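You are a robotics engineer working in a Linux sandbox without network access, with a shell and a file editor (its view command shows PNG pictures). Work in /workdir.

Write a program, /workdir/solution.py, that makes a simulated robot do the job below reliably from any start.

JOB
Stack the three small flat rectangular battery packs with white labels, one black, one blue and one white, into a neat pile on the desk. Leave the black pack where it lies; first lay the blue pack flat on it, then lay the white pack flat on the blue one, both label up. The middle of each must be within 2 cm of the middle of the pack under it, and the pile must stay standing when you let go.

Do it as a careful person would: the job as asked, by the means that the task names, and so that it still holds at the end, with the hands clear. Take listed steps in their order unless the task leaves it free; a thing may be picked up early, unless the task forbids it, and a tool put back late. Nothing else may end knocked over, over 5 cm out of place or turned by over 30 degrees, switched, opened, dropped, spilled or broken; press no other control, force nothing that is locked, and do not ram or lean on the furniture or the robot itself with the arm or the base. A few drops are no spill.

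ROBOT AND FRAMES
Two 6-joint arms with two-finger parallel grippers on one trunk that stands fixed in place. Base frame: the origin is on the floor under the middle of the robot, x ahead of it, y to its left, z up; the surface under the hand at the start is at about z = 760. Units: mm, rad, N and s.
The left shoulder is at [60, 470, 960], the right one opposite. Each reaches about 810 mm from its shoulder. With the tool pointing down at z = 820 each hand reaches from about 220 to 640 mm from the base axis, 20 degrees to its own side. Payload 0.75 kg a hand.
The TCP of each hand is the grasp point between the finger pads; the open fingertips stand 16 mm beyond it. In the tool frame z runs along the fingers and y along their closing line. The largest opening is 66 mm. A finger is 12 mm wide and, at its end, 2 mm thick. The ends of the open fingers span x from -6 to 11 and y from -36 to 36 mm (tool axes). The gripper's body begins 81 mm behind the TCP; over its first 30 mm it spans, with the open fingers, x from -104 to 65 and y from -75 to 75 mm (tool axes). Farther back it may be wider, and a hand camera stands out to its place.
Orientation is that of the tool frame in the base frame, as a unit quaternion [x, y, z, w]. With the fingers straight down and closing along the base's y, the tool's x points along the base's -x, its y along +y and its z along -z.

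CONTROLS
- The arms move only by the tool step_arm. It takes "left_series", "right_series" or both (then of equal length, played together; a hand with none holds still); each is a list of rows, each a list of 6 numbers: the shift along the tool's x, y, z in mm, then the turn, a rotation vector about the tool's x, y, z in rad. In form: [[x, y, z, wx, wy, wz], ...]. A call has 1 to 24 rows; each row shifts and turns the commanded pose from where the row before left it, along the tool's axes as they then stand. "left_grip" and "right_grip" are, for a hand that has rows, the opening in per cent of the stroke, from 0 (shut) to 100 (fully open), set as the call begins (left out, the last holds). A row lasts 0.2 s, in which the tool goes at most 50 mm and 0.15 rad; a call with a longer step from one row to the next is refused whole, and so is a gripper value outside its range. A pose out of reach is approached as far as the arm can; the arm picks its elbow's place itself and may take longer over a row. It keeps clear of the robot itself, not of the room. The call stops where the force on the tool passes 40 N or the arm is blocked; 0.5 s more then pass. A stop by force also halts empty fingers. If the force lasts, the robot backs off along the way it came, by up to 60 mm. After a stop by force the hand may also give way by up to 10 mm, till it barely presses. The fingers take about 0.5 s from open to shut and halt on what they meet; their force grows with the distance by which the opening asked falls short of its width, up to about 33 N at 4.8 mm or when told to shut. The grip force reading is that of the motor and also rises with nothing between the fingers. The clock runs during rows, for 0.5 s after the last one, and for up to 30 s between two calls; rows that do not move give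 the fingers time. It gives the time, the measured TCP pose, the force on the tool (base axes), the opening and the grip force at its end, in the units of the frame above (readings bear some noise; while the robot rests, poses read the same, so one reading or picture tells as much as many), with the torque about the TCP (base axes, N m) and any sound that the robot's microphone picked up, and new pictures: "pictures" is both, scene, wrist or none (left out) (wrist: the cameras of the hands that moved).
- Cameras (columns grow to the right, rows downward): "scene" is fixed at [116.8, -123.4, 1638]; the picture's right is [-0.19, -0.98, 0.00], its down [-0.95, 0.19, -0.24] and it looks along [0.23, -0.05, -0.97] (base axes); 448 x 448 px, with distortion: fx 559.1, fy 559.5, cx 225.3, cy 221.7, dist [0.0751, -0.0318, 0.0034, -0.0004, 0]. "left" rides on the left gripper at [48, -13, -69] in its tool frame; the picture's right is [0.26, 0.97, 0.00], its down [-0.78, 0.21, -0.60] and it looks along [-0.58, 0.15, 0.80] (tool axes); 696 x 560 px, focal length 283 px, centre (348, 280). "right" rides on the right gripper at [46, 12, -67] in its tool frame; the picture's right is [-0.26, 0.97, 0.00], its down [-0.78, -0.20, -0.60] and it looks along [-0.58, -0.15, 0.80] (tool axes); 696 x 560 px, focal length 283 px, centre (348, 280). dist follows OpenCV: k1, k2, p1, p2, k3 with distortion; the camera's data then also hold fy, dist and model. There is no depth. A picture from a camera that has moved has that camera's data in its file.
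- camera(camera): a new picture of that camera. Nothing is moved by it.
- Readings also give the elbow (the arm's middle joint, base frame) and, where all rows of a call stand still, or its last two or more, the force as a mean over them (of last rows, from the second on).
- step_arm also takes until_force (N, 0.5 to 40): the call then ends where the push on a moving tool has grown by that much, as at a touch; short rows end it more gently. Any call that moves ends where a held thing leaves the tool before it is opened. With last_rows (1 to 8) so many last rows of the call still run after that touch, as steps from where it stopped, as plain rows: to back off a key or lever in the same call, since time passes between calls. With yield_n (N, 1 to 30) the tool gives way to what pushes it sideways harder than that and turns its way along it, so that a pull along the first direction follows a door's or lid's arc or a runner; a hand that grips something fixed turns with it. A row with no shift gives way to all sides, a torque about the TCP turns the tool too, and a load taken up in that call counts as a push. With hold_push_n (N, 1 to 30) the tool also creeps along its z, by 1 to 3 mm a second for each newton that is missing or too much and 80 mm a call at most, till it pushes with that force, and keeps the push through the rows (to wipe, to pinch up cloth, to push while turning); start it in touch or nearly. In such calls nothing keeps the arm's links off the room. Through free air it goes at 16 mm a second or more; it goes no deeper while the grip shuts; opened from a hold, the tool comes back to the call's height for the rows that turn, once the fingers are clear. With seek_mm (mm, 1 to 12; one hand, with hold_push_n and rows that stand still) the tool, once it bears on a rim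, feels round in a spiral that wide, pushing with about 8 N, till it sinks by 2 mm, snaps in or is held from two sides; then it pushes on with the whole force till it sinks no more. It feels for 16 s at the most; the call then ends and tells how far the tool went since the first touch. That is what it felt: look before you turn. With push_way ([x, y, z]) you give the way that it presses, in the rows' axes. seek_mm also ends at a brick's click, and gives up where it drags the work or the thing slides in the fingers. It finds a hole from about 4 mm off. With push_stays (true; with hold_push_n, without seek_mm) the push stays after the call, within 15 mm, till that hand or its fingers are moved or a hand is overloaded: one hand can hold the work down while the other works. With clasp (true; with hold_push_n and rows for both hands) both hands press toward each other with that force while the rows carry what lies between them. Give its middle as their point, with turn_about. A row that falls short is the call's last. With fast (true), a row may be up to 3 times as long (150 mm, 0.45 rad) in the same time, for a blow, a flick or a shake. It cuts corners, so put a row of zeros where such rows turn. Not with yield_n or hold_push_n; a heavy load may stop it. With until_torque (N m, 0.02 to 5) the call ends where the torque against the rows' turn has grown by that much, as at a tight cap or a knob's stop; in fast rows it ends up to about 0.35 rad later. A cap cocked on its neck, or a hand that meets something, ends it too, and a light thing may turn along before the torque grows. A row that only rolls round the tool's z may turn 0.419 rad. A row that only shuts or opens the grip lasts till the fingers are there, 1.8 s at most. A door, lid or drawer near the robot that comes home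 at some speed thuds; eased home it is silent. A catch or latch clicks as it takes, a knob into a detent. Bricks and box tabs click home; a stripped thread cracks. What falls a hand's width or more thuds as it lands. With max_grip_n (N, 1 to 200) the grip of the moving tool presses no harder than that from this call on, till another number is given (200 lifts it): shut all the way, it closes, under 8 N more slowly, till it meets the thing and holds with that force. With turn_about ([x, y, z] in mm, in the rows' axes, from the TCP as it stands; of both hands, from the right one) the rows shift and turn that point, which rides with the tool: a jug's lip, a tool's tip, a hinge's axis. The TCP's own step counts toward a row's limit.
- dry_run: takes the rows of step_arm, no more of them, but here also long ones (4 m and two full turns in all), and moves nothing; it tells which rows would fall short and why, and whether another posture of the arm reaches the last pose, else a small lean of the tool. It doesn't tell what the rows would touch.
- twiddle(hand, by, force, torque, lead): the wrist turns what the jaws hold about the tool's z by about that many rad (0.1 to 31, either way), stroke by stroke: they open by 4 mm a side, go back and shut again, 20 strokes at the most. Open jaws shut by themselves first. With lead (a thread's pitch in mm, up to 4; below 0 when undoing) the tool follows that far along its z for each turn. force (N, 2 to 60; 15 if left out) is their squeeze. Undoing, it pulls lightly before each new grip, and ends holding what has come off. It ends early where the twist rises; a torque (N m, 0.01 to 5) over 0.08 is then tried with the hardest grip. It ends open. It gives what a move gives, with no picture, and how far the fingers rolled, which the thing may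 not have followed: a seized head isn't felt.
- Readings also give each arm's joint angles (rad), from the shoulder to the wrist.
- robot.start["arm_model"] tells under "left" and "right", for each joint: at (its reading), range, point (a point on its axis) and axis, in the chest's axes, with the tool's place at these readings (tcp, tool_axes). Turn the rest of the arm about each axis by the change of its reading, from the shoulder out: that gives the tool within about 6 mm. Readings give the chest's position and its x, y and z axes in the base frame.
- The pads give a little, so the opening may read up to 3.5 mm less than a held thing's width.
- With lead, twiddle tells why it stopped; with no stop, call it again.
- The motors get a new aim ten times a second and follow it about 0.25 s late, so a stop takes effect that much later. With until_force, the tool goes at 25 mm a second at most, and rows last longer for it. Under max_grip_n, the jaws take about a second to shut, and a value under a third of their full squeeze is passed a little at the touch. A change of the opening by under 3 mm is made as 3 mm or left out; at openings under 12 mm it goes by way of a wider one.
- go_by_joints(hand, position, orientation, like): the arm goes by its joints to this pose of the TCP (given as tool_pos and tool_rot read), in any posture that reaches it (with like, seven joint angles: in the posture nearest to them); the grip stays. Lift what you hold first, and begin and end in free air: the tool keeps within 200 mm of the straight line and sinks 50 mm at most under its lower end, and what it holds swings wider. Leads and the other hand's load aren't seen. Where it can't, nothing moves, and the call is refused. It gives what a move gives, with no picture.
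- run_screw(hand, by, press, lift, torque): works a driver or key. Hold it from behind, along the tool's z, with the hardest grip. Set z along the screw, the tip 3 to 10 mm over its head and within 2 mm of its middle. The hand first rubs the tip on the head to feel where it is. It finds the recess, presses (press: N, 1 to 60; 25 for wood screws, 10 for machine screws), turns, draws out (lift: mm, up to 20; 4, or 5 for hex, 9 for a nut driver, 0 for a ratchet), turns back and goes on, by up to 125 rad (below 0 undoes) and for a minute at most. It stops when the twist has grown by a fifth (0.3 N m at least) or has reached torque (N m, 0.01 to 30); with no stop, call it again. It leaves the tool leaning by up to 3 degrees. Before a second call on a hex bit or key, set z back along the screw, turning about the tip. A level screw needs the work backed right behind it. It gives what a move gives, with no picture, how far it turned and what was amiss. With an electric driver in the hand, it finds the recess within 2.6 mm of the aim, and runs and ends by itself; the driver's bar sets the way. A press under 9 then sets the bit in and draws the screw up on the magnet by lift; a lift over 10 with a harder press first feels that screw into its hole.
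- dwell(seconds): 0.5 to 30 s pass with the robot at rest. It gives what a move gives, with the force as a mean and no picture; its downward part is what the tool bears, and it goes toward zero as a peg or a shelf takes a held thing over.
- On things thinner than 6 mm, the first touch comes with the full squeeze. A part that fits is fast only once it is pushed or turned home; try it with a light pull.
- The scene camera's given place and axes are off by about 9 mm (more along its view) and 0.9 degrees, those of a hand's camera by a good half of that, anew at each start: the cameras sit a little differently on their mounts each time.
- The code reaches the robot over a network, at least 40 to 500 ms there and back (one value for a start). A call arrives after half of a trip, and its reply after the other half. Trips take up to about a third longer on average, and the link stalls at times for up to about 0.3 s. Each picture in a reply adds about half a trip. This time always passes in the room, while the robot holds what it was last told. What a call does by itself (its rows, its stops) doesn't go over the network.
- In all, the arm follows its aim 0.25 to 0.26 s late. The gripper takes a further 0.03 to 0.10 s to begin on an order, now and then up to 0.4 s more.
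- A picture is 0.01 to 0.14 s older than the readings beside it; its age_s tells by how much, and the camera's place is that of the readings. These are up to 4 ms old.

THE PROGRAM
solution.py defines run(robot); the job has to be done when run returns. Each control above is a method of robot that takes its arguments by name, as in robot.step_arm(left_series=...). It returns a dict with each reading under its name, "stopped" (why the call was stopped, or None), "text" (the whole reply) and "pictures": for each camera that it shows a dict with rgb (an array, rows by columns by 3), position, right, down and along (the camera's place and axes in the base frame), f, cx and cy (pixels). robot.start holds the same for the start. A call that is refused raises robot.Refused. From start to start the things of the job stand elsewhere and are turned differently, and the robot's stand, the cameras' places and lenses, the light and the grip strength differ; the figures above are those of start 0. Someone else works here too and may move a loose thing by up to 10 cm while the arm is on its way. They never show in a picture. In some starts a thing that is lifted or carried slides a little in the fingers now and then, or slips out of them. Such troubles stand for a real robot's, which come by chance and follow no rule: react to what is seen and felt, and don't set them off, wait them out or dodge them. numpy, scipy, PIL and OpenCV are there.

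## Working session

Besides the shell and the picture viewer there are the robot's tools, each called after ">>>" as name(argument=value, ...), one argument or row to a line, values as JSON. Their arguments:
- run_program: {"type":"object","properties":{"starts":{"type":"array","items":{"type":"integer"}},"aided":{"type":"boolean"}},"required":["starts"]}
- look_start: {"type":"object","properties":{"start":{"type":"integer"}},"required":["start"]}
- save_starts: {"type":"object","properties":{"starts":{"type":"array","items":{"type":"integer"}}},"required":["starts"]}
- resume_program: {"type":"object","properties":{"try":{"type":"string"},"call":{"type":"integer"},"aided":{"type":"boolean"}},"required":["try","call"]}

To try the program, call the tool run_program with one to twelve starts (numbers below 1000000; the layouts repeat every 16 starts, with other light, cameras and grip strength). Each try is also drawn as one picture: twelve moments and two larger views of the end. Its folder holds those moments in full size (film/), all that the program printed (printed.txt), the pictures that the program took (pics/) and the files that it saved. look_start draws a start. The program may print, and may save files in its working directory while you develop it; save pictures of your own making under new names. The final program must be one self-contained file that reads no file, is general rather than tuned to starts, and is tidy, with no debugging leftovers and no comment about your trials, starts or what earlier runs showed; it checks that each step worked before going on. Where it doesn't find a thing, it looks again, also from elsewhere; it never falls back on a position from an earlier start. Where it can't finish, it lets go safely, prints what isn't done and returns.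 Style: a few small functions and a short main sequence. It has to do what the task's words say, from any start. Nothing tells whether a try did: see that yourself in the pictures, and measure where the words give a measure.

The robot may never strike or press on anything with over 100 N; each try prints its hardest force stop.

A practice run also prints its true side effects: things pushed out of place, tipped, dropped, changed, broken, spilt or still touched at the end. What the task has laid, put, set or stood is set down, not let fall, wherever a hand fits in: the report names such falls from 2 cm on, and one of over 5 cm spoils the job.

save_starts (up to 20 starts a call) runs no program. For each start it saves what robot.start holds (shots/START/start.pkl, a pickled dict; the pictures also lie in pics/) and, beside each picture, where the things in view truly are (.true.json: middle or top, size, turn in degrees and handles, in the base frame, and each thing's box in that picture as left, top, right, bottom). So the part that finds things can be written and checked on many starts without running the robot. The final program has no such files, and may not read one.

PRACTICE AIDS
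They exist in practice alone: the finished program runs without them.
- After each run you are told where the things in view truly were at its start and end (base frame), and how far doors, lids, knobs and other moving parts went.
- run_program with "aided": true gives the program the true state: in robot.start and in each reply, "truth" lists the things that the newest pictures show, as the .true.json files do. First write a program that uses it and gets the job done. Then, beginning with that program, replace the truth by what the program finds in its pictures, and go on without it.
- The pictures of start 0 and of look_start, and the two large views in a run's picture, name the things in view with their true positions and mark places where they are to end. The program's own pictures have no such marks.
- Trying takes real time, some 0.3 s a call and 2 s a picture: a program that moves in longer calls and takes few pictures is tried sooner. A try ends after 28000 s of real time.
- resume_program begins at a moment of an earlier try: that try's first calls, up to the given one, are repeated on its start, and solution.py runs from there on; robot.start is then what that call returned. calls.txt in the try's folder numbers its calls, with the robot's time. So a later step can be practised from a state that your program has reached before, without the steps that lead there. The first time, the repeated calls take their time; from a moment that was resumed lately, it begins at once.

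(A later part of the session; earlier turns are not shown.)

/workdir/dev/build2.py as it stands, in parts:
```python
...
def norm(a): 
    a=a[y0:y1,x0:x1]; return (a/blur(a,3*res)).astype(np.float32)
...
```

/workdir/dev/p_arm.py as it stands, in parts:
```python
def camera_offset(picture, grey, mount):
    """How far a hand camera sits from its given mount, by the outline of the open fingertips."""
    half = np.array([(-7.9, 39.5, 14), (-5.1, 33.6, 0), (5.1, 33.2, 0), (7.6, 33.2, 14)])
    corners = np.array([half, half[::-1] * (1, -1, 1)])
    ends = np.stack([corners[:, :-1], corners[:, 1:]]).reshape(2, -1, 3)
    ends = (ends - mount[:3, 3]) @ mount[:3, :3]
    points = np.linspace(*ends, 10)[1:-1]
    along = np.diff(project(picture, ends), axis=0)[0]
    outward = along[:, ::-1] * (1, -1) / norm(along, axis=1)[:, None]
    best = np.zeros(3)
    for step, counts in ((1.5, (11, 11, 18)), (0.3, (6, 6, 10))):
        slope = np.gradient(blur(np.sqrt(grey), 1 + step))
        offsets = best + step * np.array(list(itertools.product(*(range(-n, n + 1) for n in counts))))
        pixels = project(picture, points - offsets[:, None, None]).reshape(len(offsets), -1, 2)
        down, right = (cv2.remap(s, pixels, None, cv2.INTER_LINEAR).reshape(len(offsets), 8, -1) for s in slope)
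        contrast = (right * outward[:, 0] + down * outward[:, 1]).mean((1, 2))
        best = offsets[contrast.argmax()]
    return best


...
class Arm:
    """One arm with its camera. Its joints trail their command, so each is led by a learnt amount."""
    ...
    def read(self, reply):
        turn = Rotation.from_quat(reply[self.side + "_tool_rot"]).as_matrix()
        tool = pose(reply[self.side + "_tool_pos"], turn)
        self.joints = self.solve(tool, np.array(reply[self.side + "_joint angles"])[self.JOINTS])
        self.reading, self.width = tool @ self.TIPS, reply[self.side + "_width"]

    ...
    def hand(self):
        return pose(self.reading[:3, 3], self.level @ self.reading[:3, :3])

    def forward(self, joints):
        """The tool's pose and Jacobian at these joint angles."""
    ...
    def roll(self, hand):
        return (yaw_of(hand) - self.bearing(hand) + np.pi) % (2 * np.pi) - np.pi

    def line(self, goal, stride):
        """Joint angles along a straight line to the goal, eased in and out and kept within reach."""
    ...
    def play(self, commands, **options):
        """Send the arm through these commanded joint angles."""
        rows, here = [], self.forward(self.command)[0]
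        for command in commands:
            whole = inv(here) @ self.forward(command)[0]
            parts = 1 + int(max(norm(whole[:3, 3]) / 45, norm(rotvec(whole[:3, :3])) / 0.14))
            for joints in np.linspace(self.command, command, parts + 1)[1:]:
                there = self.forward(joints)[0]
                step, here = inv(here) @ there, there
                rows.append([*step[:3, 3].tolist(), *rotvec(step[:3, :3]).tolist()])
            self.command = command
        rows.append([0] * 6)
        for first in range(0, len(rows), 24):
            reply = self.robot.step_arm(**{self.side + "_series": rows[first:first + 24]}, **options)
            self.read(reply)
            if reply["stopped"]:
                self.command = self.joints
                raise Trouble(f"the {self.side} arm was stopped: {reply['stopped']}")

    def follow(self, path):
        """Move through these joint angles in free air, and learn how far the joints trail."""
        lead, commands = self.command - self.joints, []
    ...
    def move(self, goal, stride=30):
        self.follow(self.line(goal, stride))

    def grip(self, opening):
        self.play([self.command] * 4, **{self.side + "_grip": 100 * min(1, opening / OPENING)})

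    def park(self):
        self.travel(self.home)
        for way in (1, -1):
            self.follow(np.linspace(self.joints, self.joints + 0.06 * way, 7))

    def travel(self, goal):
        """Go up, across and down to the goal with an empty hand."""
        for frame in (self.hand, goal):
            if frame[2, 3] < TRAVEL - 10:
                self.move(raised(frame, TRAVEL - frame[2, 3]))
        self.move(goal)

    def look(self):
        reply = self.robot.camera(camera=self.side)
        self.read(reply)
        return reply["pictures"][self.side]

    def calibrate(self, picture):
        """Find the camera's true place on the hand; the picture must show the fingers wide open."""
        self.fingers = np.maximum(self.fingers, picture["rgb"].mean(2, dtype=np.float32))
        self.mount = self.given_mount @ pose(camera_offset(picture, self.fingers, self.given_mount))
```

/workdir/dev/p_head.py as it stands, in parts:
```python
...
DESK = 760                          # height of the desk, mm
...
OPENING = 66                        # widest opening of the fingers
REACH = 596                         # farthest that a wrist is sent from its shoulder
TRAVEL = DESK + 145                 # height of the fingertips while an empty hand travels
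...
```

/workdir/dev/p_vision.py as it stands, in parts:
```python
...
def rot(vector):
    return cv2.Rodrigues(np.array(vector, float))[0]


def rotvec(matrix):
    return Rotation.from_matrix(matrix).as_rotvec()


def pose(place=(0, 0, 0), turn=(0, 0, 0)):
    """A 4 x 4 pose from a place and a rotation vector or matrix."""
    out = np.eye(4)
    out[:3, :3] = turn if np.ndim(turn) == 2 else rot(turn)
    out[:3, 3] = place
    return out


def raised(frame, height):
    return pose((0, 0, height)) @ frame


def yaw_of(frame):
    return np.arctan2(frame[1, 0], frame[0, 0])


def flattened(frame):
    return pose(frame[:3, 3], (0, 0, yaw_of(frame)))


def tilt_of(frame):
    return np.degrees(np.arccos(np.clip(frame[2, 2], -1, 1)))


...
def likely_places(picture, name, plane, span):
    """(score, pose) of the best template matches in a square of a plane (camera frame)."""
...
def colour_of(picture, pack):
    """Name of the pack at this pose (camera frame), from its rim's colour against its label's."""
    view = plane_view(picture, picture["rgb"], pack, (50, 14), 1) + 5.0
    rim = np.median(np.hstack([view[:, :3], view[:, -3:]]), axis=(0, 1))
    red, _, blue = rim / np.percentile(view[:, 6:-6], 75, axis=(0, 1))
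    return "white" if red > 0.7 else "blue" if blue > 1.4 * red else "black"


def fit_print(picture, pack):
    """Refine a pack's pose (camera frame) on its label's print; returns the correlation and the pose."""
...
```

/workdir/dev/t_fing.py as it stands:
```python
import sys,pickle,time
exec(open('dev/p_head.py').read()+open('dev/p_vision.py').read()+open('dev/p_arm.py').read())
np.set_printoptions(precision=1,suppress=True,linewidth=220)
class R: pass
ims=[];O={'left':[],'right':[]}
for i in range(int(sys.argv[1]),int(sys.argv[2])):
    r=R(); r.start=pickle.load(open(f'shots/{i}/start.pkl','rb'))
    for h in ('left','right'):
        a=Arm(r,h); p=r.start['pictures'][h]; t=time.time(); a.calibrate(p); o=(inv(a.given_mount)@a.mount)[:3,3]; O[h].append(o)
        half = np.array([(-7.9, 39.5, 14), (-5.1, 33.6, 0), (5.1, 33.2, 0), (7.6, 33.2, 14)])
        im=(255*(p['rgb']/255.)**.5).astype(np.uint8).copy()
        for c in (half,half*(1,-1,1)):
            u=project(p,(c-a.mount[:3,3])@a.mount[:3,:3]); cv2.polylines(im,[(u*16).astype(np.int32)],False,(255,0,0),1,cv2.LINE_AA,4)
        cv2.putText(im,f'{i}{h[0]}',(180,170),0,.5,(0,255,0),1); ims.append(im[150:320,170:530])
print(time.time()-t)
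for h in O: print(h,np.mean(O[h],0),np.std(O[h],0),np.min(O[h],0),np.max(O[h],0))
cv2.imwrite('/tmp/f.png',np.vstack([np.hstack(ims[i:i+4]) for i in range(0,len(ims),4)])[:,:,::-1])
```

View /tmp/f.png

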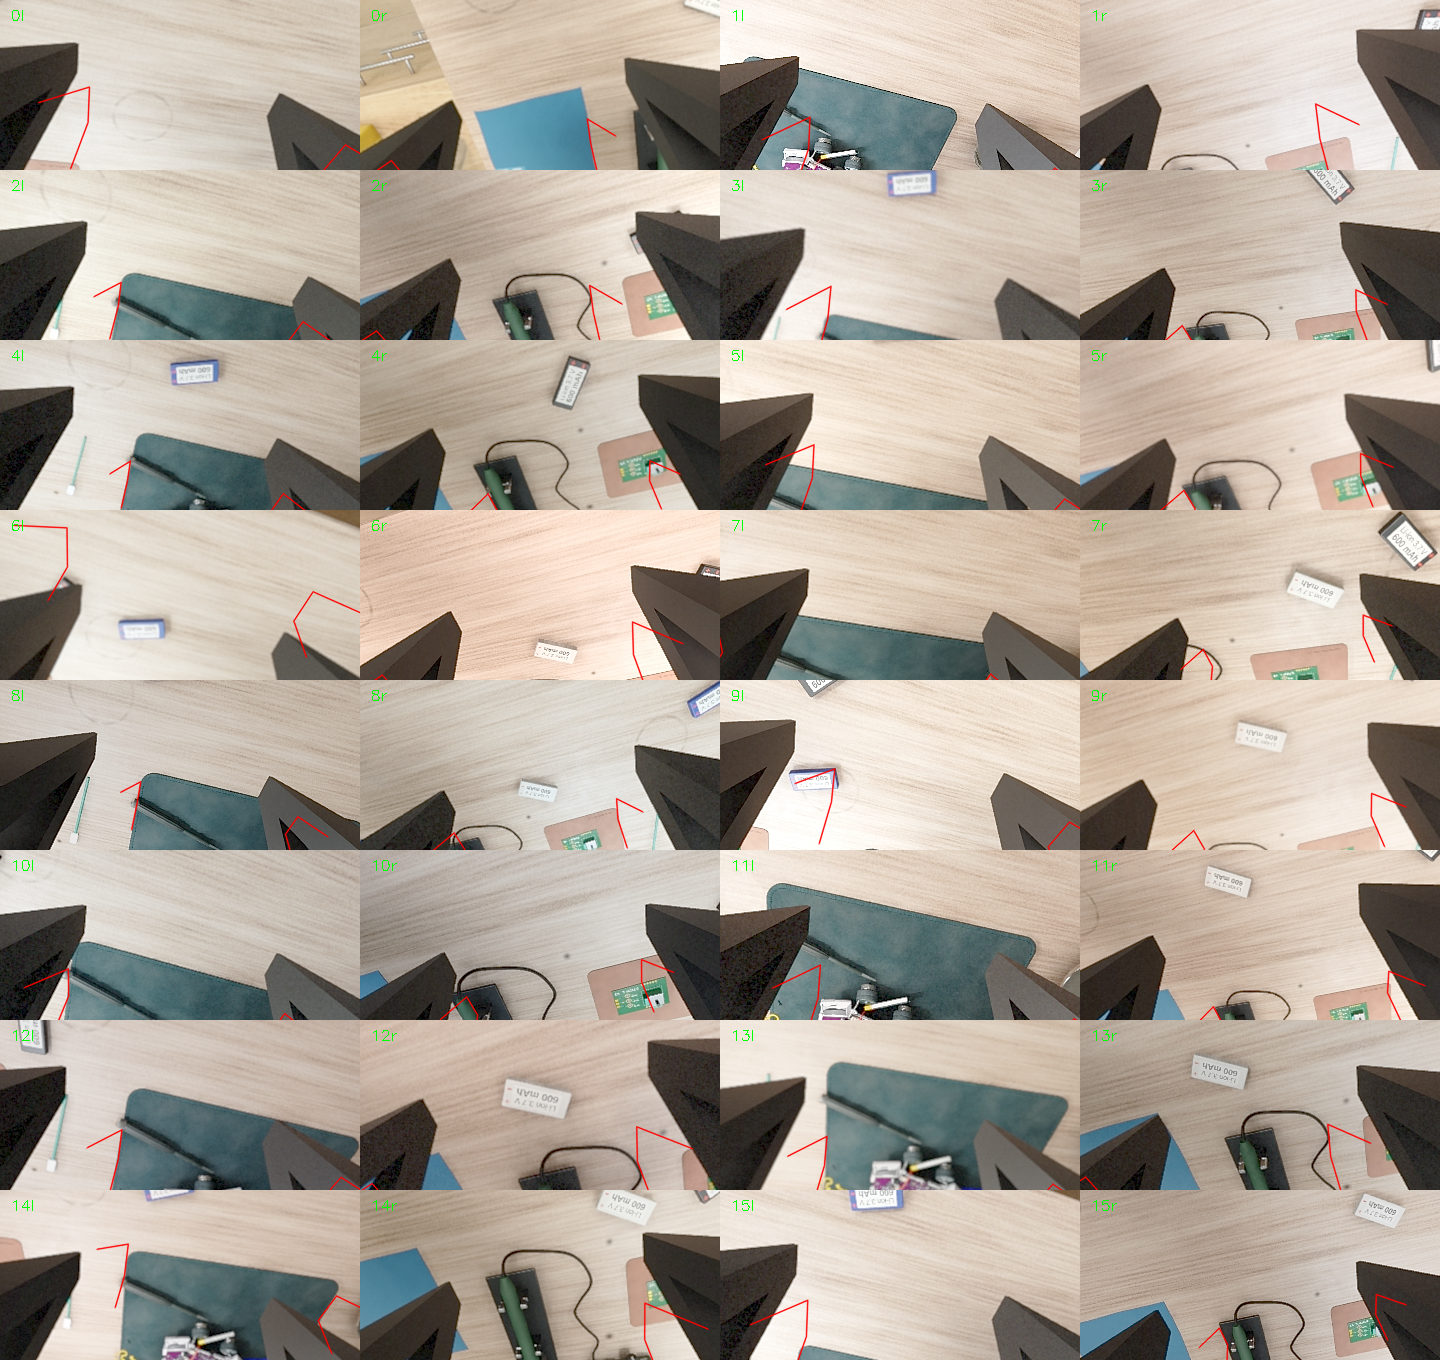

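```bash
cd /workdir && sed -i 's/outward = along\[:, ::-1\] \* (1, -1)/outward = along[:, ::-1] * (-1, 1)/' dev/p_arm.py && python3 dev/t_fing.py 0 16
```

```text
0.06270098686218262
left [ 0.   2.8 -0.6] [ 3.8  3.6 11.5] [ -7.5  -6.  -23.4] [ 7.2  7.2 21.9]
right [0.6 4.1 0.5] [1.8 3.2 7.7] [ -3.3  -3.  -13.5] [ 3.3  8.4 14.1]
```

View /tmp/f.png

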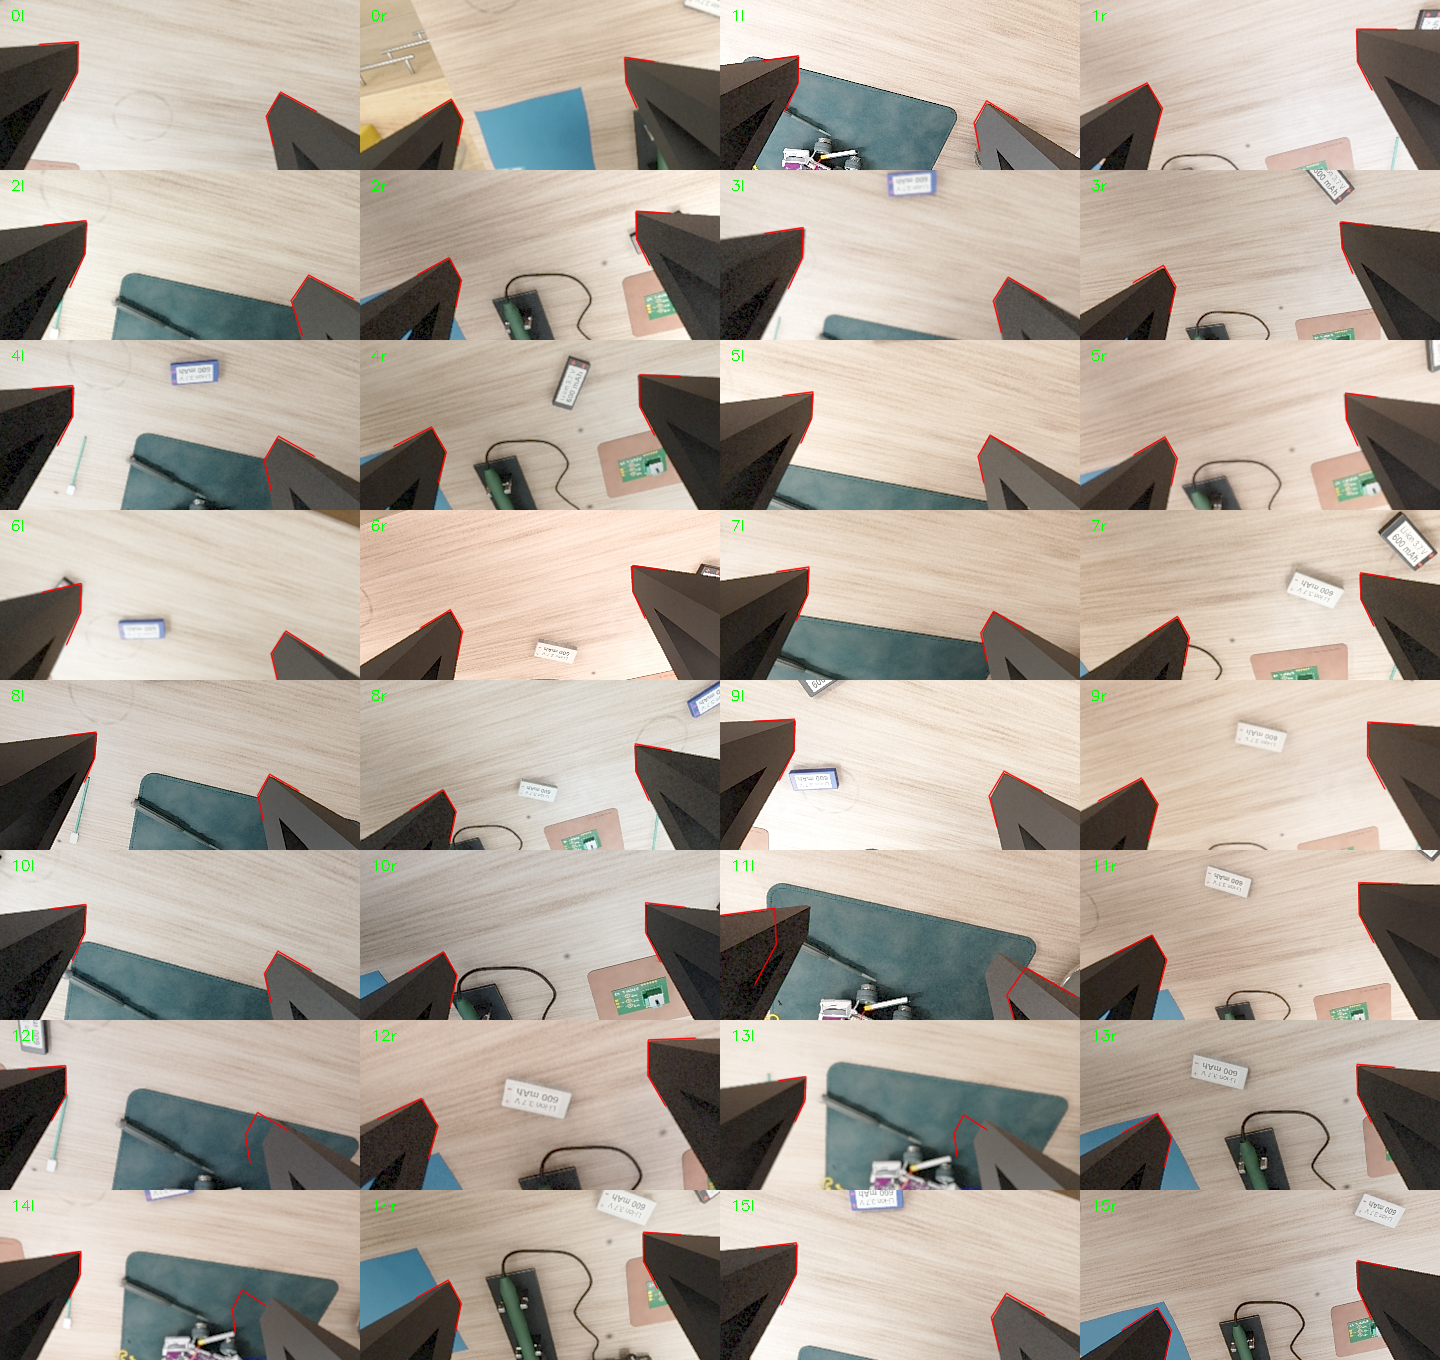

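```bash
cd /workdir && cat > dev/exp1.py <<'E'

np.set_printoptions(precision=1,suppress=True,linewidth=220)
def sight(a,name,guess,span=200):
    p=a.look()
    if a.width>64: a.calibrate(p)
    cam=a.hand@a.mount; ex=inv(cam)@guess
    def cands():
        yield ex
        yield from (P for s,P in likely_places(p,name,ex,span)[:6])
    for k,P in enumerate(cands()):
        sc,P=fit_print(p,P)
        if sc>.8 and colour_of(p,P)==name: return cam@P,sc,k
    return None,0,-1
def level(a,P):
    v=np.cross(P[:3,2],(0,0,1)); rel=inv(a.hand)@P; a.level=rot(v)@a.level; return a.hand@rel
def run(robot):
    last={}
    so=robot.step_arm
    class R:
        start=robot.start
        def step_arm(s,**k):
            last['r']=robot.step_arm(**k); return last['r']
        def camera(s,**k): return robot.camera(**k)
    tr={o['name'].split()[0]:pose(np.array(o['centre'])+[0,0,5],(0,0,np.radians(o['yaw']))) for o in robot.start['truth'] if 'cell pack' in o['name']}
    arms=[Arm(R(),s) for s in ('left','right')]
    for a in arms:
        a.park(); print(a.side,'edges',a.back*1e3,a.forth*1e3)
    global REACH
    for a in arms:
        s=np.sign(a.shoulder[1]); REACH=602
        d=np.array([np.cos(.95),-s*np.sin(.95),0])
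        for r in (520,560,575,585,592,598,592,585,575,560,590,520):
            G=pose(a.shoulder*[1,1,0]+d*r+[0,0,DESK+45],(0,0,-s*.9))
            try: (a.travel if r==520 else a.move)(G)
            except Trouble as e: print(e)
            print(a.side,r,'err',a.hand[:3,3]-G[:3,3],'F',last['r'][a.side+'_force'],a.back*1e3,a.forth*1e3)
        REACH=596
        for name,P in tr.items():
            if norm(P[:2,3]-a.shoulder[:2])>565 or name=='black': continue
          
            try:
                G=min((pose((0,0,-7.5),(0,0,t)) for t in (0,np.pi)),key=lambda g:abs(a.roll(P@g)))
                for h in (140,60,20,6):
                    goal=raised(flattened(P)@G,h); (a.travel if h>100 else a.move)(goal)
                    Q,sc,k=sight(a,name,P)
                    if Q is None: print('lost'); continue
                    t=tilt_of(Q); P=level(a,Q)
                    print(name,h,'err',a.hand[:3,3]-goal[:3,3],'sc %.2f k%d tilt %.1f'%(sc,k,t),'P-true',P[:3,3]-tr[name][:3,3],'yaw %.1f'%np.degrees(yaw_of(inv(tr[name])@P)),'E',np.degrees(rotvec(a.level)),'cam',(inv(a.given_mount)@a.mount)[:3,3])
                    if h==60: a.grip(44)
                z0=a.hand; path=[a.joints]; lead=a.command-a.joints
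                for i in range(1,11):
                    goal=raised(z0,-1.7*i); j=a.line(goal,10)[-1]; a.play([j+lead]*2)
                    Q,sc,k=sight(a,name,P)
                    print('  down %.1f'%(goal[2,3]-P[2,3]+10),'read %.1f'%(a.hand[2,3]-P[2,3]+10),'seen',(inv(Q)@a.hand)[:3,3]+[0,0,10],'sc %.2f'%sc,'tilt %.1f'%tilt_of(inv(Q)@a.hand),last['r'][a.side+'_force'])
                a.command=a.command; a.play([a.joints+lead])
                a.move(raised(flattened(P)@G,20)); P=level(a,sight(a,name,P)[0])
                for i in range(2):
                    a.move(flattened(P)@G,10); Q,sc,k=sight(a,name,P); print('  at grasp',(inv(Q@G)@a.hand)[:3,3],'sc %.2f'%sc); P=Q
                a.grip(0); print('  width',a.width,last['r'][a.side+'_grip_force']); held=inv(G)
                for h in (0,30,3):
                    a.move(raised(flattened(P)@G,h),10); Q,sc,k=sight(a,name,a.hand@held)
                    if Q is not None: held=inv(a.hand)@Q
                    print('  held',h,held[:3,3],np.degrees(rotvec((held@G)[:3,:3])),'sc %.2f'%sc,k)
                a.move(raised(flattened(P)@G,-1),10); a.grip(44); a.move(raised(a.hand,50)); a.grip(66)
            except Trouble as e: print(e); a.grip(66)
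        a.park()
E
cat dev/p_head.py dev/p_vision.py dev/p_arm.py dev/exp1.py > solution.py
```

```text
(no output)
```

>>> run_program(
  starts=[0,3,12],
  aided=true,
)

```text
start 0: the program crashed; ended at 53 s after 25 calls; force stops 1, the hardest at 40 N; side effects: none; picture: runs/006_start0/film.png
truly, at the start (base frame, mm): blue cell pack middle [354.0, -5.0, 765.0], turned -70.0 degrees; black cell pack middle [370.0, -114.0, 765.0], turned 30.0 degrees; white cell pack middle [453.0, -217.0, 765.0], turned -120.0 degrees; cleaning cloth middle [608.0, -452.0, 761.0], its own corners [[526.0, -373.0, 761.0], [529.0, -530.0, 761.0], [686.0, -530.0, 761.0], [683.0, -372.0, 761.0]], 100% lying open; soldering iron middle [655.0, -280.0, 798.0], turned 90.0 degrees; black precision screwdriver middle [647.0, 163.0, 769.0], turned 161.0 degrees; green thumbstick board middle [640.0, -95.0, 772.0], turned -85.0 degrees; silicone heat mat middle [638.0, -88.0, 761.0], turned -88.0 degrees; soldering iron cord middle [621.0, -218.0, 766.0]; foam swab middle [662.0, 25.0, 763.0], turned -8.0 degrees; soldering iron stand middle [672.0, -280.0, 782.0], turned -90.0 degrees; used thumb cap middle [720.0, -425.0, 770.0], turned -90.0 degrees; used thumb cap middle [730.0, -380.0, 770.0], turned -90.0 degrees; white direction pad middle [730.0, -485.0, 764.0], turned -70.0 degrees; grey-faced rumble motor middle [689.0, 218.0, 772.0], turned -86.0 degrees; pouch battery middle [697.0, 245.0, 773.0], turned -62.0 degrees
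truly, at the end (base frame, mm): blue cell pack middle [354.0, -5.0, 765.0], turned -70.0 degrees; black cell pack middle [370.0, -114.0, 765.0], turned 30.0 degrees; white cell pack middle [453.0, -217.0, 765.0], turned -120.0 degrees; green thumbstick board middle [640.0, -95.0, 772.0], turned -85.0 degrees; silicone heat mat middle [638.0, -88.0, 761.0], turned -88.0 degrees; black precision screwdriver middle [647.0, 163.0, 769.0], turned 161.0 degrees; foam swab middle [662.0, 25.0, 763.0], turned -8.0 degrees; soldering iron cord middle [621.0, -218.0, 766.0]; cleaning cloth middle [608.0, -452.0, 761.0], its own corners [[526.0, -373.0, 761.0], [529.0, -530.0, 761.0], [686.0, -530.0, 761.0], [683.0, -372.0, 761.0]], 100% lying open; soldering iron middle [655.0, -280.0, 798.0], turned 90.0 degrees; soldering temperature dial middle [733.0, -150.0, 780.0], turned to 130.0 degrees (shut 0.0, open 250.0); wire clip middle [764.0, 100.0, 764.0], turned -90.0 degrees
truly, parts that move: right trigger turns from 0 (shut) to 18 (open) degrees: -0 at the start, -0 to -0 on the way, -0 at the end; soldering temperature dial turns from 0 (shut) to 250 (open) degrees: 130 at the start, 130 to 130 on the way, 130 at the end; soldering station switch slides from 0 (shut) to 10 (open) mm: 0 at the start, 0 to 0 on the way, 0 at the end
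left edges [ 14.3  -2.1 -17.8 -22.   -0.2  18. ] [14.3 18.9  3.7 -9.7  6.2 18. ]
right edges [-1.7 -6.9 -7.9  0.4 -3.7 -3.8] [ 5.1 16.6  7.9  3.  -0.6  6.9]
left 520 err [-2.5 -2.5  1. ] F [2.3, -3.8, 5.4] [ -3.3  -2.1 -11.   -4.   -4.5  -3.5] [ 5.2 12.1  8.4  0.9  4.7 18. ]
left 560 err [ 0.6 -0.4  0.4] F [-17.2, 23.5, -0.8] [-0.4 -2.1 -7.  -5.5 -4.5 -3.5] [ 5.2 10.7  8.4 -5.5  3.2 18. ]
left 575 err [-0.5 -0.2  1. ] F [-18.2, 26.5, 0.5] [ -0.4  -2.1 -11.7  -4.6  -4.5  -3.5] [ 3.9 14.8  8.4 -4.6  5.5  5.3]
left 585 err [-0.   0.2 -0.7] F [-21.0, 27.9, -0.4] [-2.2 -2.1 -7.1 -4.6 -4.5 -8.3] [ 3.9 11.3  8.4  0.7  1.5  5.3]
left 592 err [-0.2 -0.2 -0.9] F [-20.8, 28.2, 0.9] [ -2.2  -2.1 -11.3  -4.6  -4.5  -3.8] [ 3.9 11.9  8.4 -1.   6.1  5.3]
left 598 err [0.6 0.6 0.5] F [-19.2, 27.2, -0.2] [ -2.2  -2.1 -23.6  -4.6  -4.5  -3.8] [ 3.9 19.   8.4 -1.  13.2  5.9]
the left arm was stopped: stopped in row 4 (left hand): the force on the tool passed its limit at 40 N (the readings are from after the stop); the commanded pose is now the measured one
left 592 err [ -2.4   3.1 -13.4] F [-19.4, 28.0, 0.4] [ -2.2  -2.1 -23.6  -4.6  -4.5  -3.8] [ 3.9 19.   8.4 -1.  13.2  5.9]
left 585 err [ -3.4   5.  -22.9] F [21.8, -31.3, -4.8] [ -2.8 -36.  -23.6  -4.6   6.8   0.1] [ 3.9 19.  -2.3  1.5 13.2  5.9]
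left 575 err [ 0.2 -0.3  0.4] F [20.3, -30.1, -4.1] [ -3.3 -35.3 -23.6  -4.6   7.9   0.1] [ 3.9 19.  -2.2  2.4 13.2  1.3]
left 560 err [-0.1  0.1  1. ] F [17.6, -26.0, -3.2] [ -3.7 -31.6 -23.6  -4.6   9.7  -4.6] [ 3.9 19.  -5.9  3.4 13.2  1.3]
left 590 err [-0.4  1.1 -3.9] F [-20.6, 28.2, 0.9] [ -3.7 -31.6 -47.9  -4.6   9.7  -6. ] [ 3.9 24.6 -5.9 -1.1 32.   1.3]
left 520 err [-0.1 -0.6 -5.2] F [3.7, -4.6, 5.4] [ -3.7 -26.2 -47.9  -1.3   0.6  -6. ] [ 3.9  6.3  6.8  5.1 22.7  3. ]
Traceback (most recent call last):
  File "solution.py", line 398, in run
    Q,sc,k=sight(a,name,P)
           ~~~~~^^^^^^^^^^
  File "solution.py", line 357, in sight
    p=a.look()
  File "solution.py", line 347, in look
    self.read(reply)
    ~~~~~~~~~^^^^^^^
  File "solution.py", line 243, in read
    turn = Rotation.from_quat(reply[self.side + "_tool_rot"]).as_matrix()
                              ~~~~~^^^^^^^^^^^^^^^^^^^^^^^^^
KeyError: 'left_tool_rot'

start 3: the program crashed; ended at 52 s after 24 calls; force stops 1, the hardest at 40 N; side effects: none; picture: runs/006_start3/film.png
truly, at the start (base frame, mm): blue cell pack middle [366.0, 119.0, 765.0], turned -70.0 degrees; black cell pack middle [402.0, -142.0, 765.0], turned 34.0 degrees; white cell pack middle [324.0, -178.0, 765.0], turned -120.0 degrees; soldering iron cord middle [621.0, -268.0, 766.0]; soldering iron middle [655.0, -330.0, 798.0], turned 90.0 degrees; green thumbstick board middle [640.0, -145.0, 772.0], turned -85.0 degrees; silicone heat mat middle [638.0, -138.0, 761.0], turned -88.0 degrees; black precision screwdriver middle [647.0, 113.0, 769.0], turned 161.0 degrees; soldering iron stand middle [672.0, -330.0, 782.0], turned -90.0 degrees; soldering temperature dial middle [733.0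, -200.0, 780.0], turned to 130.0 degrees (shut 0.0, open 250.0); foam swab middle [662.0, -25.0, 763.0], turned -8.0 degrees; soldering station switch middle [765.0, -215.0, 833.0], slid to 0.0 (shut 0.0, open 10.0); grey-faced rumble motor middle [689.0, 168.0, 772.0], turned -86.0 degrees; cleaning cloth middle [608.0, -502.0, 761.0], its own corners [[526.0, -423.0, 761.0], [529.0, -580.0, 761.0], [686.0, -580.0, 761.0], [683.0, -422.0, 761.0]], 100% lying open
truly, at the end (base frame, mm): blue cell pack middle [366.0, 119.0, 765.0], turned -70.0 degrees; black cell pack middle [402.0, -142.0, 765.0], turned 34.0 degrees; white cell pack middle [324.0, -178.0, 765.0], turned -120.0 degrees; black precision screwdriver middle [647.0, 113.0, 769.0], turned 161.0 degrees; grey-faced rumble motor middle [689.0, 168.0, 772.0], turned -86.0 degrees; right motor lead middle [701.0, 154.0, 792.0]; pouch battery middle [697.0, 195.0, 773.0], turned -62.0 degrees; red battery lead middle [714.0, 162.0, 794.0]; work mat middle [703.0, 197.0, 761.0], turned -90.0 degrees; foam swab middle [662.0, -25.0, 763.0], turned -8.0 degrees; silver-faced rumble motor middle [711.0, 218.0, 772.0], turned -94.0 degrees; cleaning cloth middle [608.0, -502.0, 761.0], its own corners [[526.0, -423.0, 761.0], [529.0, -580.0, 761.0], [686.0, -580.0, 761.0], [683.0, -422.0, 761.0]], 100% lying open; opened game controller middle [741.0, 179.0, 792.0], turned -107.0 degrees; soldering iron middle [655.0, -330.0, 798.0], turned 90.0 degrees; green thumbstick board middle [640.0, -145.0, 772.0], turned -85.0 degrees; silicone heat mat middle [638.0, -138.0, 761.0], turned -88.0 degrees
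truly, parts that move: soldering temperature dial turns from 0 (shut) to 250 (open) degrees: 130 at the start, 130 to 130 on the way, 130 at the end; soldering station switch slides from 0 (shut) to 10 (open) mm: 0 at the start, 0 to 0 on the way, 0 at the end; right trigger turns from 0 (shut) to 18 (open) degrees: -0 at the start, -0 to -0 on the way, -0 at the end; inner thumbstick turns from 0 (shut) to 22 (open) degrees: 0 at the start, 0 to 0 on the way, 0 at the end
s [ 10.2  -9.2 -12.1 -15.4  -4.   13.2] [10.5 17.8  3.6 -9.2  4.7 13.5]
right edges [ -1.3  -6.4 -11.9 -11.3  -1.1  -0.8] [ 9.7 24.6 -4.6 -5.1  8.3  9.8]
left 520 err [ 0.1 -3.1  2.8] F [1.8, -4.9, 5.8] [ -3.1  -9.2  -6.5   2.7 -14.2  -9.3] [ 1.8  8.9 19.3  6.7  4.2 13.5]
left 560 err [-0.3 -0.1  0.9] F [-17.4, 23.4, 0.2] [ -2.6  -9.2  -4.9   2.7 -14.2  -5.7] [ 1.8  9.7 19.3  3.9  1.  13.5]
left 575 err [ 0.7 -1.1  0.4] F [-19.4, 26.1, 0.2] [ -2.6  -9.2  14.2   1.7 -14.2  -5.7] [  1.8   0.7  19.3   3.9 -10.7   2.8]
left 585 err [-0.3  0.4 -0.3] F [-20.7, 28.7, 0.3] [ -2.6  -9.2  17.2  -0.2 -15.2  -7.1] [  1.8  -1.4  19.3   3.9 -15.2   2.8]
left 592 err [ 1.7 -0.8 -0.1] F [-21.1, 29.5, 0.4] [ -2.6  -9.2  26.3   2.7 -15.2  -7.1] [  1.8  -6.2  26.3   3.9 -14.3   2.8]
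left 598 err [-0.2  1.6  0. ] F [-19.6, 29.6, 0.3] [ -2.6  -9.2 -17.9   2.7 -15.2  -7.1] [ 1.8 16.  26.3  4.9  9.5 -0.4]
the left arm was stopped: stopped in row 4 (left hand): the force on the tool passed its limit at 40 N (the readings are from after the stop); the commanded pose is now the measured one
left 592 err [ -2.4   4.  -16.7] F [-19.8, 26.9, -0.1] [ -2.6  -9.2 -17.9   2.7 -15.2  -7.1] [ 1.8 16.  26.3  4.9  9.5 -0.4]
left 585 err [ -3.7   5.9 -24.9] F [22.9, -31.0, -5.1] [ -2.6 -38.2 -17.9   0.7   8.7  -7.1] [ 1.8 16.  -0.8  4.9  9.5  2.2]
left 575 err [ 0.8 -0.1  1.7] F [20.4, -28.4, -3.3] [ -2.6 -43.  -17.9   0.7  -4.4  -7.1] [ 1.8 16.  14.4  4.9  9.5  0.6]
left 560 err [-0.8  1.   0.5] F [17.4, -24.5, -4.4] [ -2.6 -35.8 -17.9  -0.3   1.6   0.7] [ 1.8 16.   2.1  4.9  9.5  0.7]
left 590 err [-1.7  2.3 -1.9] F [-20.9, 29.2, 0.3] [ -2.6 -35.8 -67.5  -2.1   1.6   0.7] [ 2.3 37.9  2.1  4.9 38.2  5.6]
left 520 err [ 1.5  0.4 -8.1] F [1.8, -4.2, 6.2] [  1.2 -23.9 -67.5  -5.6  -2.   -3. ] [ 2.3  9.5 10.8  4.9 12.7  4.8]
Traceback (most recent call last):
  File "solution.py", line 398, in run
    Q,sc,k=sight(a,name,P)
           ~~~~~^^^^^^^^^^
  File "solution.py", line 357, in sight
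    p=a.look()
  File "solution.py", line 347, in look
    self.read(reply)
    ~~~~~~~~~^^^^^^^
  File "solution.py", line 243, in read
    turn = Rotation.from_quat(reply[self.side + "_tool_rot"]).as_matrix()
                              ~~~~~^^^^^^^^^^^^^^^^^^^^^^^^^
KeyError: 'left_tool_rot'

start 12: the program crashed; ended at 57 s after 24 calls; force stops 1, the hardest at 40 N; side effects: none; picture: runs/006_start12/film.png
truly, at the start (base frame, mm): blue cell pack middle [373.0, 82.0, 765.0], turned -70.0 degrees; black cell pack middle [438.0, 150.0, 765.0], turned -176.0 degrees; white cell pack middle [397.0, -116.0, 765.0], turned -120.0 degrees; soldering iron middle [555.0, -130.0, 798.0], turned 90.0 degrees; soldering iron cord middle [521.0, -68.0, 766.0]; black precision screwdriver middle [547.0, 313.0, 769.0], turned 161.0 degrees; soldering iron stand middle [572.0, -130.0, 782.0], turned -90.0 degrees; green thumbstick board middle [540.0, 55.0, 772.0], turned -85.0 degrees; silicone heat mat middle [538.0, 62.0, 761.0], turned -88.0 degrees; grey-faced rumble motor middle [589.0, 368.0, 772.0], turned -86.0 degrees; red battery lead middle [614.0, 362.0, 794.0]; cleaning cloth middle [508.0, -302.0, 761.0], its own corners [[426.0, -223.0, 761.0], [429.0, -380.0, 761.0], [586.0, -380.0, 761.0], [583.0, -222.0, 761.0]], 100% lying open; foam swab middle [563.0, 175.0, 763.0], turned -8.0 degrees; pouch battery middle [597.0, 395.0, 773.0], turned -62.0 degrees; right trigger middle [663.0, 323.0, 800.0], turned to -0.0 degrees (shut 0.0, open 18.0); work mat middle [603.0, 397.0, 761.0], turned -90.0 degrees
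truly, at the end (base frame, mm): blue cell pack middle [373.0, 82.0, 765.0], turned -70.0 degrees; black cell pack middle [438.0, 150.0, 765.0], turned -176.0 degrees; white cell pack middle [397.0, -116.0, 765.0], turned -120.0 degrees; green thumbstick board middle [540.0, 55.0, 772.0], turned -85.0 degrees; silicone heat mat middle [538.0, 62.0, 761.0], turned -88.0 degrees; soldering iron cord middle [521.0, -68.0, 766.0]; foam swab middle [563.0, 175.0, 763.0], turned -8.0 degrees; soldering iron middle [555.0, -130.0, 798.0], turned 90.0 degrees; black precision screwdriver middle [547.0, 313.0, 769.0], turned 161.0 degrees; soldering temperature dial middle [633.0, 0.0, 780.0], turned to 130.0 degrees (shut 0.0, open 250.0); soldering station switch middle [665.0, -15.0, 833.0], slid to 0.0 (shut 0.0, open 10.0); soldering iron stand middle [572.0, -130.0, 782.0], turned -90.0 degrees; cleaning cloth middle [508.0, -302.0, 761.0], its own corners [[426.0, -223.0, 761.0], [429.0, -380.0, 761.0], [586.0, -380.0, 761.0], [583.0, -222.0, 761.0]], 100% lying open; soldering station middle [700.0, -20.0, 795.0], turned -90.0 degrees; work mat middle [603.0, 397.0, 761.0], turned -90.0 degrees; white direction pad middle [630.0, -335.0, 764.0], turned -70.0 degrees
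truly, parts that move: right trigger turns from 0 (shut) to 18 (open) degrees: -0 at the start, -0 to -0 on the way, -0 at the end; soldering temperature dial turns from 0 (shut) to 250 (open) degrees: 130 at the start, 130 to 130 on the way, 130 at the end; soldering station switch slides from 0 (shut) to 10 (open) mm: 0 at the start, 0 to 0 on the way, 0 at the end; inner thumbstick turns from 0 (shut) to 22 (open) degrees: 0 at the start, 0 to 0 on the way, 0 at the end
ft edges [ -1.1 -13.6  -7.9  -7.5  -6.9  -1.3] [ 3.6 14.7  5.6  0.   6.5  3.9]
right edges [  8.4 -11.5 -10.2 -16.3  -2.3   8.4] [12.7 15.4  1.5 -7.5  7.5 15.5]
left 520 err [-0.3 -0.5  0.5] F [1.3, -1.7, 5.8] [ -4.  -13.6  -8.4   6.5  -8.9 -11.5] [-0.4  8.3  7.6 11.4  1.1  3.9]
left 560 err [ 0.5 -0.1 -1.5] F [-17.6, 24.1, -0.1] [ -4.  -13.6  -5.1   6.5  -8.9 -11.5] [-0.4  3.9  7.6 13.2  1.2  3.9]
left 575 err [0.1 0.4 0.2] F [-18.7, 27.3, -0.6] [ -4.  -13.6  -7.7   6.5  -8.9 -11.5] [-0.4  5.6  7.6 13.2  2.2  3.9]
left 585 err [-0.1  0.4  0.4] F [-20.8, 28.2, 0.5] [ -4.  -13.6 -22.6   6.5  -8.9 -11.5] [-0.4 13.9  7.6 13.2 12.5  1.5]
left 592 err [ 0.1  0.4 -0.9] F [-20.8, 30.9, 0.1] [ -4.  -13.6  -8.9   3.7  -8.9  -4.9] [ 1.1  5.4  7.6 13.2  2.   1.5]
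left 598 err [ 0.3 -0.1  0. ] F [-18.0, 27.4, 1.2] [ -4.  -13.6  19.8   6.2 -16.   -4.9] [  1.1  -8.9  19.8  13.2 -16.   -1.4]
the left arm was stopped: stopped in row 4 (left hand): the force on the tool passed its limit at 40 N (the readings are from after the stop); the commanded pose is now the measured one
left 592 err [ -4.    3.1 -14.9] F [-19.2, 28.3, 0.2] [ -4.  -13.6  19.8   6.2 -16.   -4.9] [  1.1  -8.9  19.8  13.2 -16.   -1.4]
left 585 err [ -1.6   3.8 -19.2] F [22.6, -33.6, -4.0] [ -0.4 -46.5  19.8   0.8  -9.8  -4.9] [ 1.1 -8.9 19.9 13.2 -9.8  0.8]
left 575 err [-0.5  0.6 -0.2] F [20.8, -29.2, -3.0] [ -0.4 -39.4   5.3  -0.    0.3  -4.9] [ 1.4 -8.9  5.3 13.2  0.3  0.8]
left 560 err [ 0.1 -0.5  1.3] F [18.7, -26.8, -3.3] [ -0.4 -34.4   0.1  -1.7   6.   -4.9] [ 1.6 -8.9  0.1 13.2  6.   1.1]
left 590 err [ 0.7 -0.6  6.8] F [-20.9, 29.7, -1.6] [ -0.4 -34.4  -7.7  -3.1   6.   -4.9] [ 2.5  6.5  0.1 13.2  8.2  1.1]
left 520 err [ 0.9 -2.7  4.2] F [1.7, -2.0, 5.1] [ -0.4 -24.5 -29.   -4.7   7.8  -4.9] [ 2.5 10.9 -1.3 -0.7 17.   2. ]
Traceback (most recent call last):
  File "solution.py", line 398, in run
    Q,sc,k=sight(a,name,P)
           ~~~~~^^^^^^^^^^
  File "solution.py", line 357, in sight
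    p=a.look()
  File "solution.py", line 347, in look
    self.read(reply)
    ~~~~~~~~~^^^^^^^
  File "solution.py", line 243, in read
    turn = Rotation.from_quat(reply[self.side + "_tool_rot"]).as_matrix()
                              ~~~~~^^^^^^^^^^^^^^^^^^^^^^^^^
KeyError: 'left_tool_rot'
```

```bash
cd /workdir && python3 - <<'E'
s=open('dev/p_arm.py').read()
s=s.replace('''        reply = self.robot.camera(camera=self.side)
        self.read(reply)
        return reply["pictures"][self.side]
''','''        return self.play([], pictures="wrist")["pictures"][self.side]
''')
s=s.replace('''{reply['stopped']}")

''','''{reply['stopped']}")
        return reply

''')
s=s.replace('''        self.travel(self.home)
        for way in (1, -1):
            self.follow(np.linspace(self.joints, self.joints + 0.06 * way, 7))
''','''        self.travel(self.home)

    def sync(self):
        tool = self.forward(self.joints)[0]
        reply = self.robot.go_by_joints(hand=self.side, position=tool[:3, 3].tolist(), like=np.insert(self.joints, 2, 0).tolist(),
                                        orientation=Rotation.from_matrix(tool[:3, :3]).as_quat().tolist())
        self.command = self.joints
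        self.read(reply)
        return reply

    def limber(self):
        for way in (-1, 1):
            self.follow(np.linspace(self.joints, self.joints + way * np.array([.02, .04, -.04, .04, .04, .04]), 7))
''')
open('dev/p_arm.py','w').write(s)
s=open('dev/p_head.py').read().replace('REACH = 596','REACH = 575'); open('dev/p_head.py','w').write(s)
s=open('dev/exp1.py').read()
s=s.replace('''        def camera(s''','''        def go_by_joints(s,**k): return robot.go_by_joints(**k)
        def camera(s''')
s=s.replace('''        a.park(); print(a.side,'edges',a.back*1e3,a.forth*1e3)
''','''        print(robot.dry_run(**{a.side+'_series':[[0,0,0,0,0,0]]})['text'][:600])
        h=a.hand; r=a.sync(); print(r['text'][:200].replace('\\n',' '),a.hand[:3,3]-h[:3,3]); a.limber(); print(a.side,'edges',a.back*1e3,a.forth*1e3)
        a.park(); a.limber(); print(a.side,'edges',a.back*1e3,a.forth*1e3)
        a.sync(); a.limber(); print(a.side,'edges',a.back*1e3,a.forth*1e3)
''')
s=s.replace('REACH=602','REACH=590').replace('REACH=596','REACH=575').replace('(520,560,575,585,592,598,592,585,575,560,590,520)','(520,560,575,570,560,400,560)')
s=s.replace("            try: (a.travel if r==520 else a.move)(G)","            try:\n                if r==520: a.travel(raised(G,100)); a.limber()\n                a.move(G)")
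s=s.replace("                    Q,sc,k=sight(a,name,P)\n                    if Q is None: print('lost')","                    if h>100: a.limber()\n                    Q,sc,k=sight(a,name,P)\n                    if Q is None: print('lost')")
open('dev/exp1.py','w').write(s)
E
cat dev/p_head.py dev/p_vision.py dev/p_arm.py dev/exp1.py > solution.py
```

```text
(no output)
```

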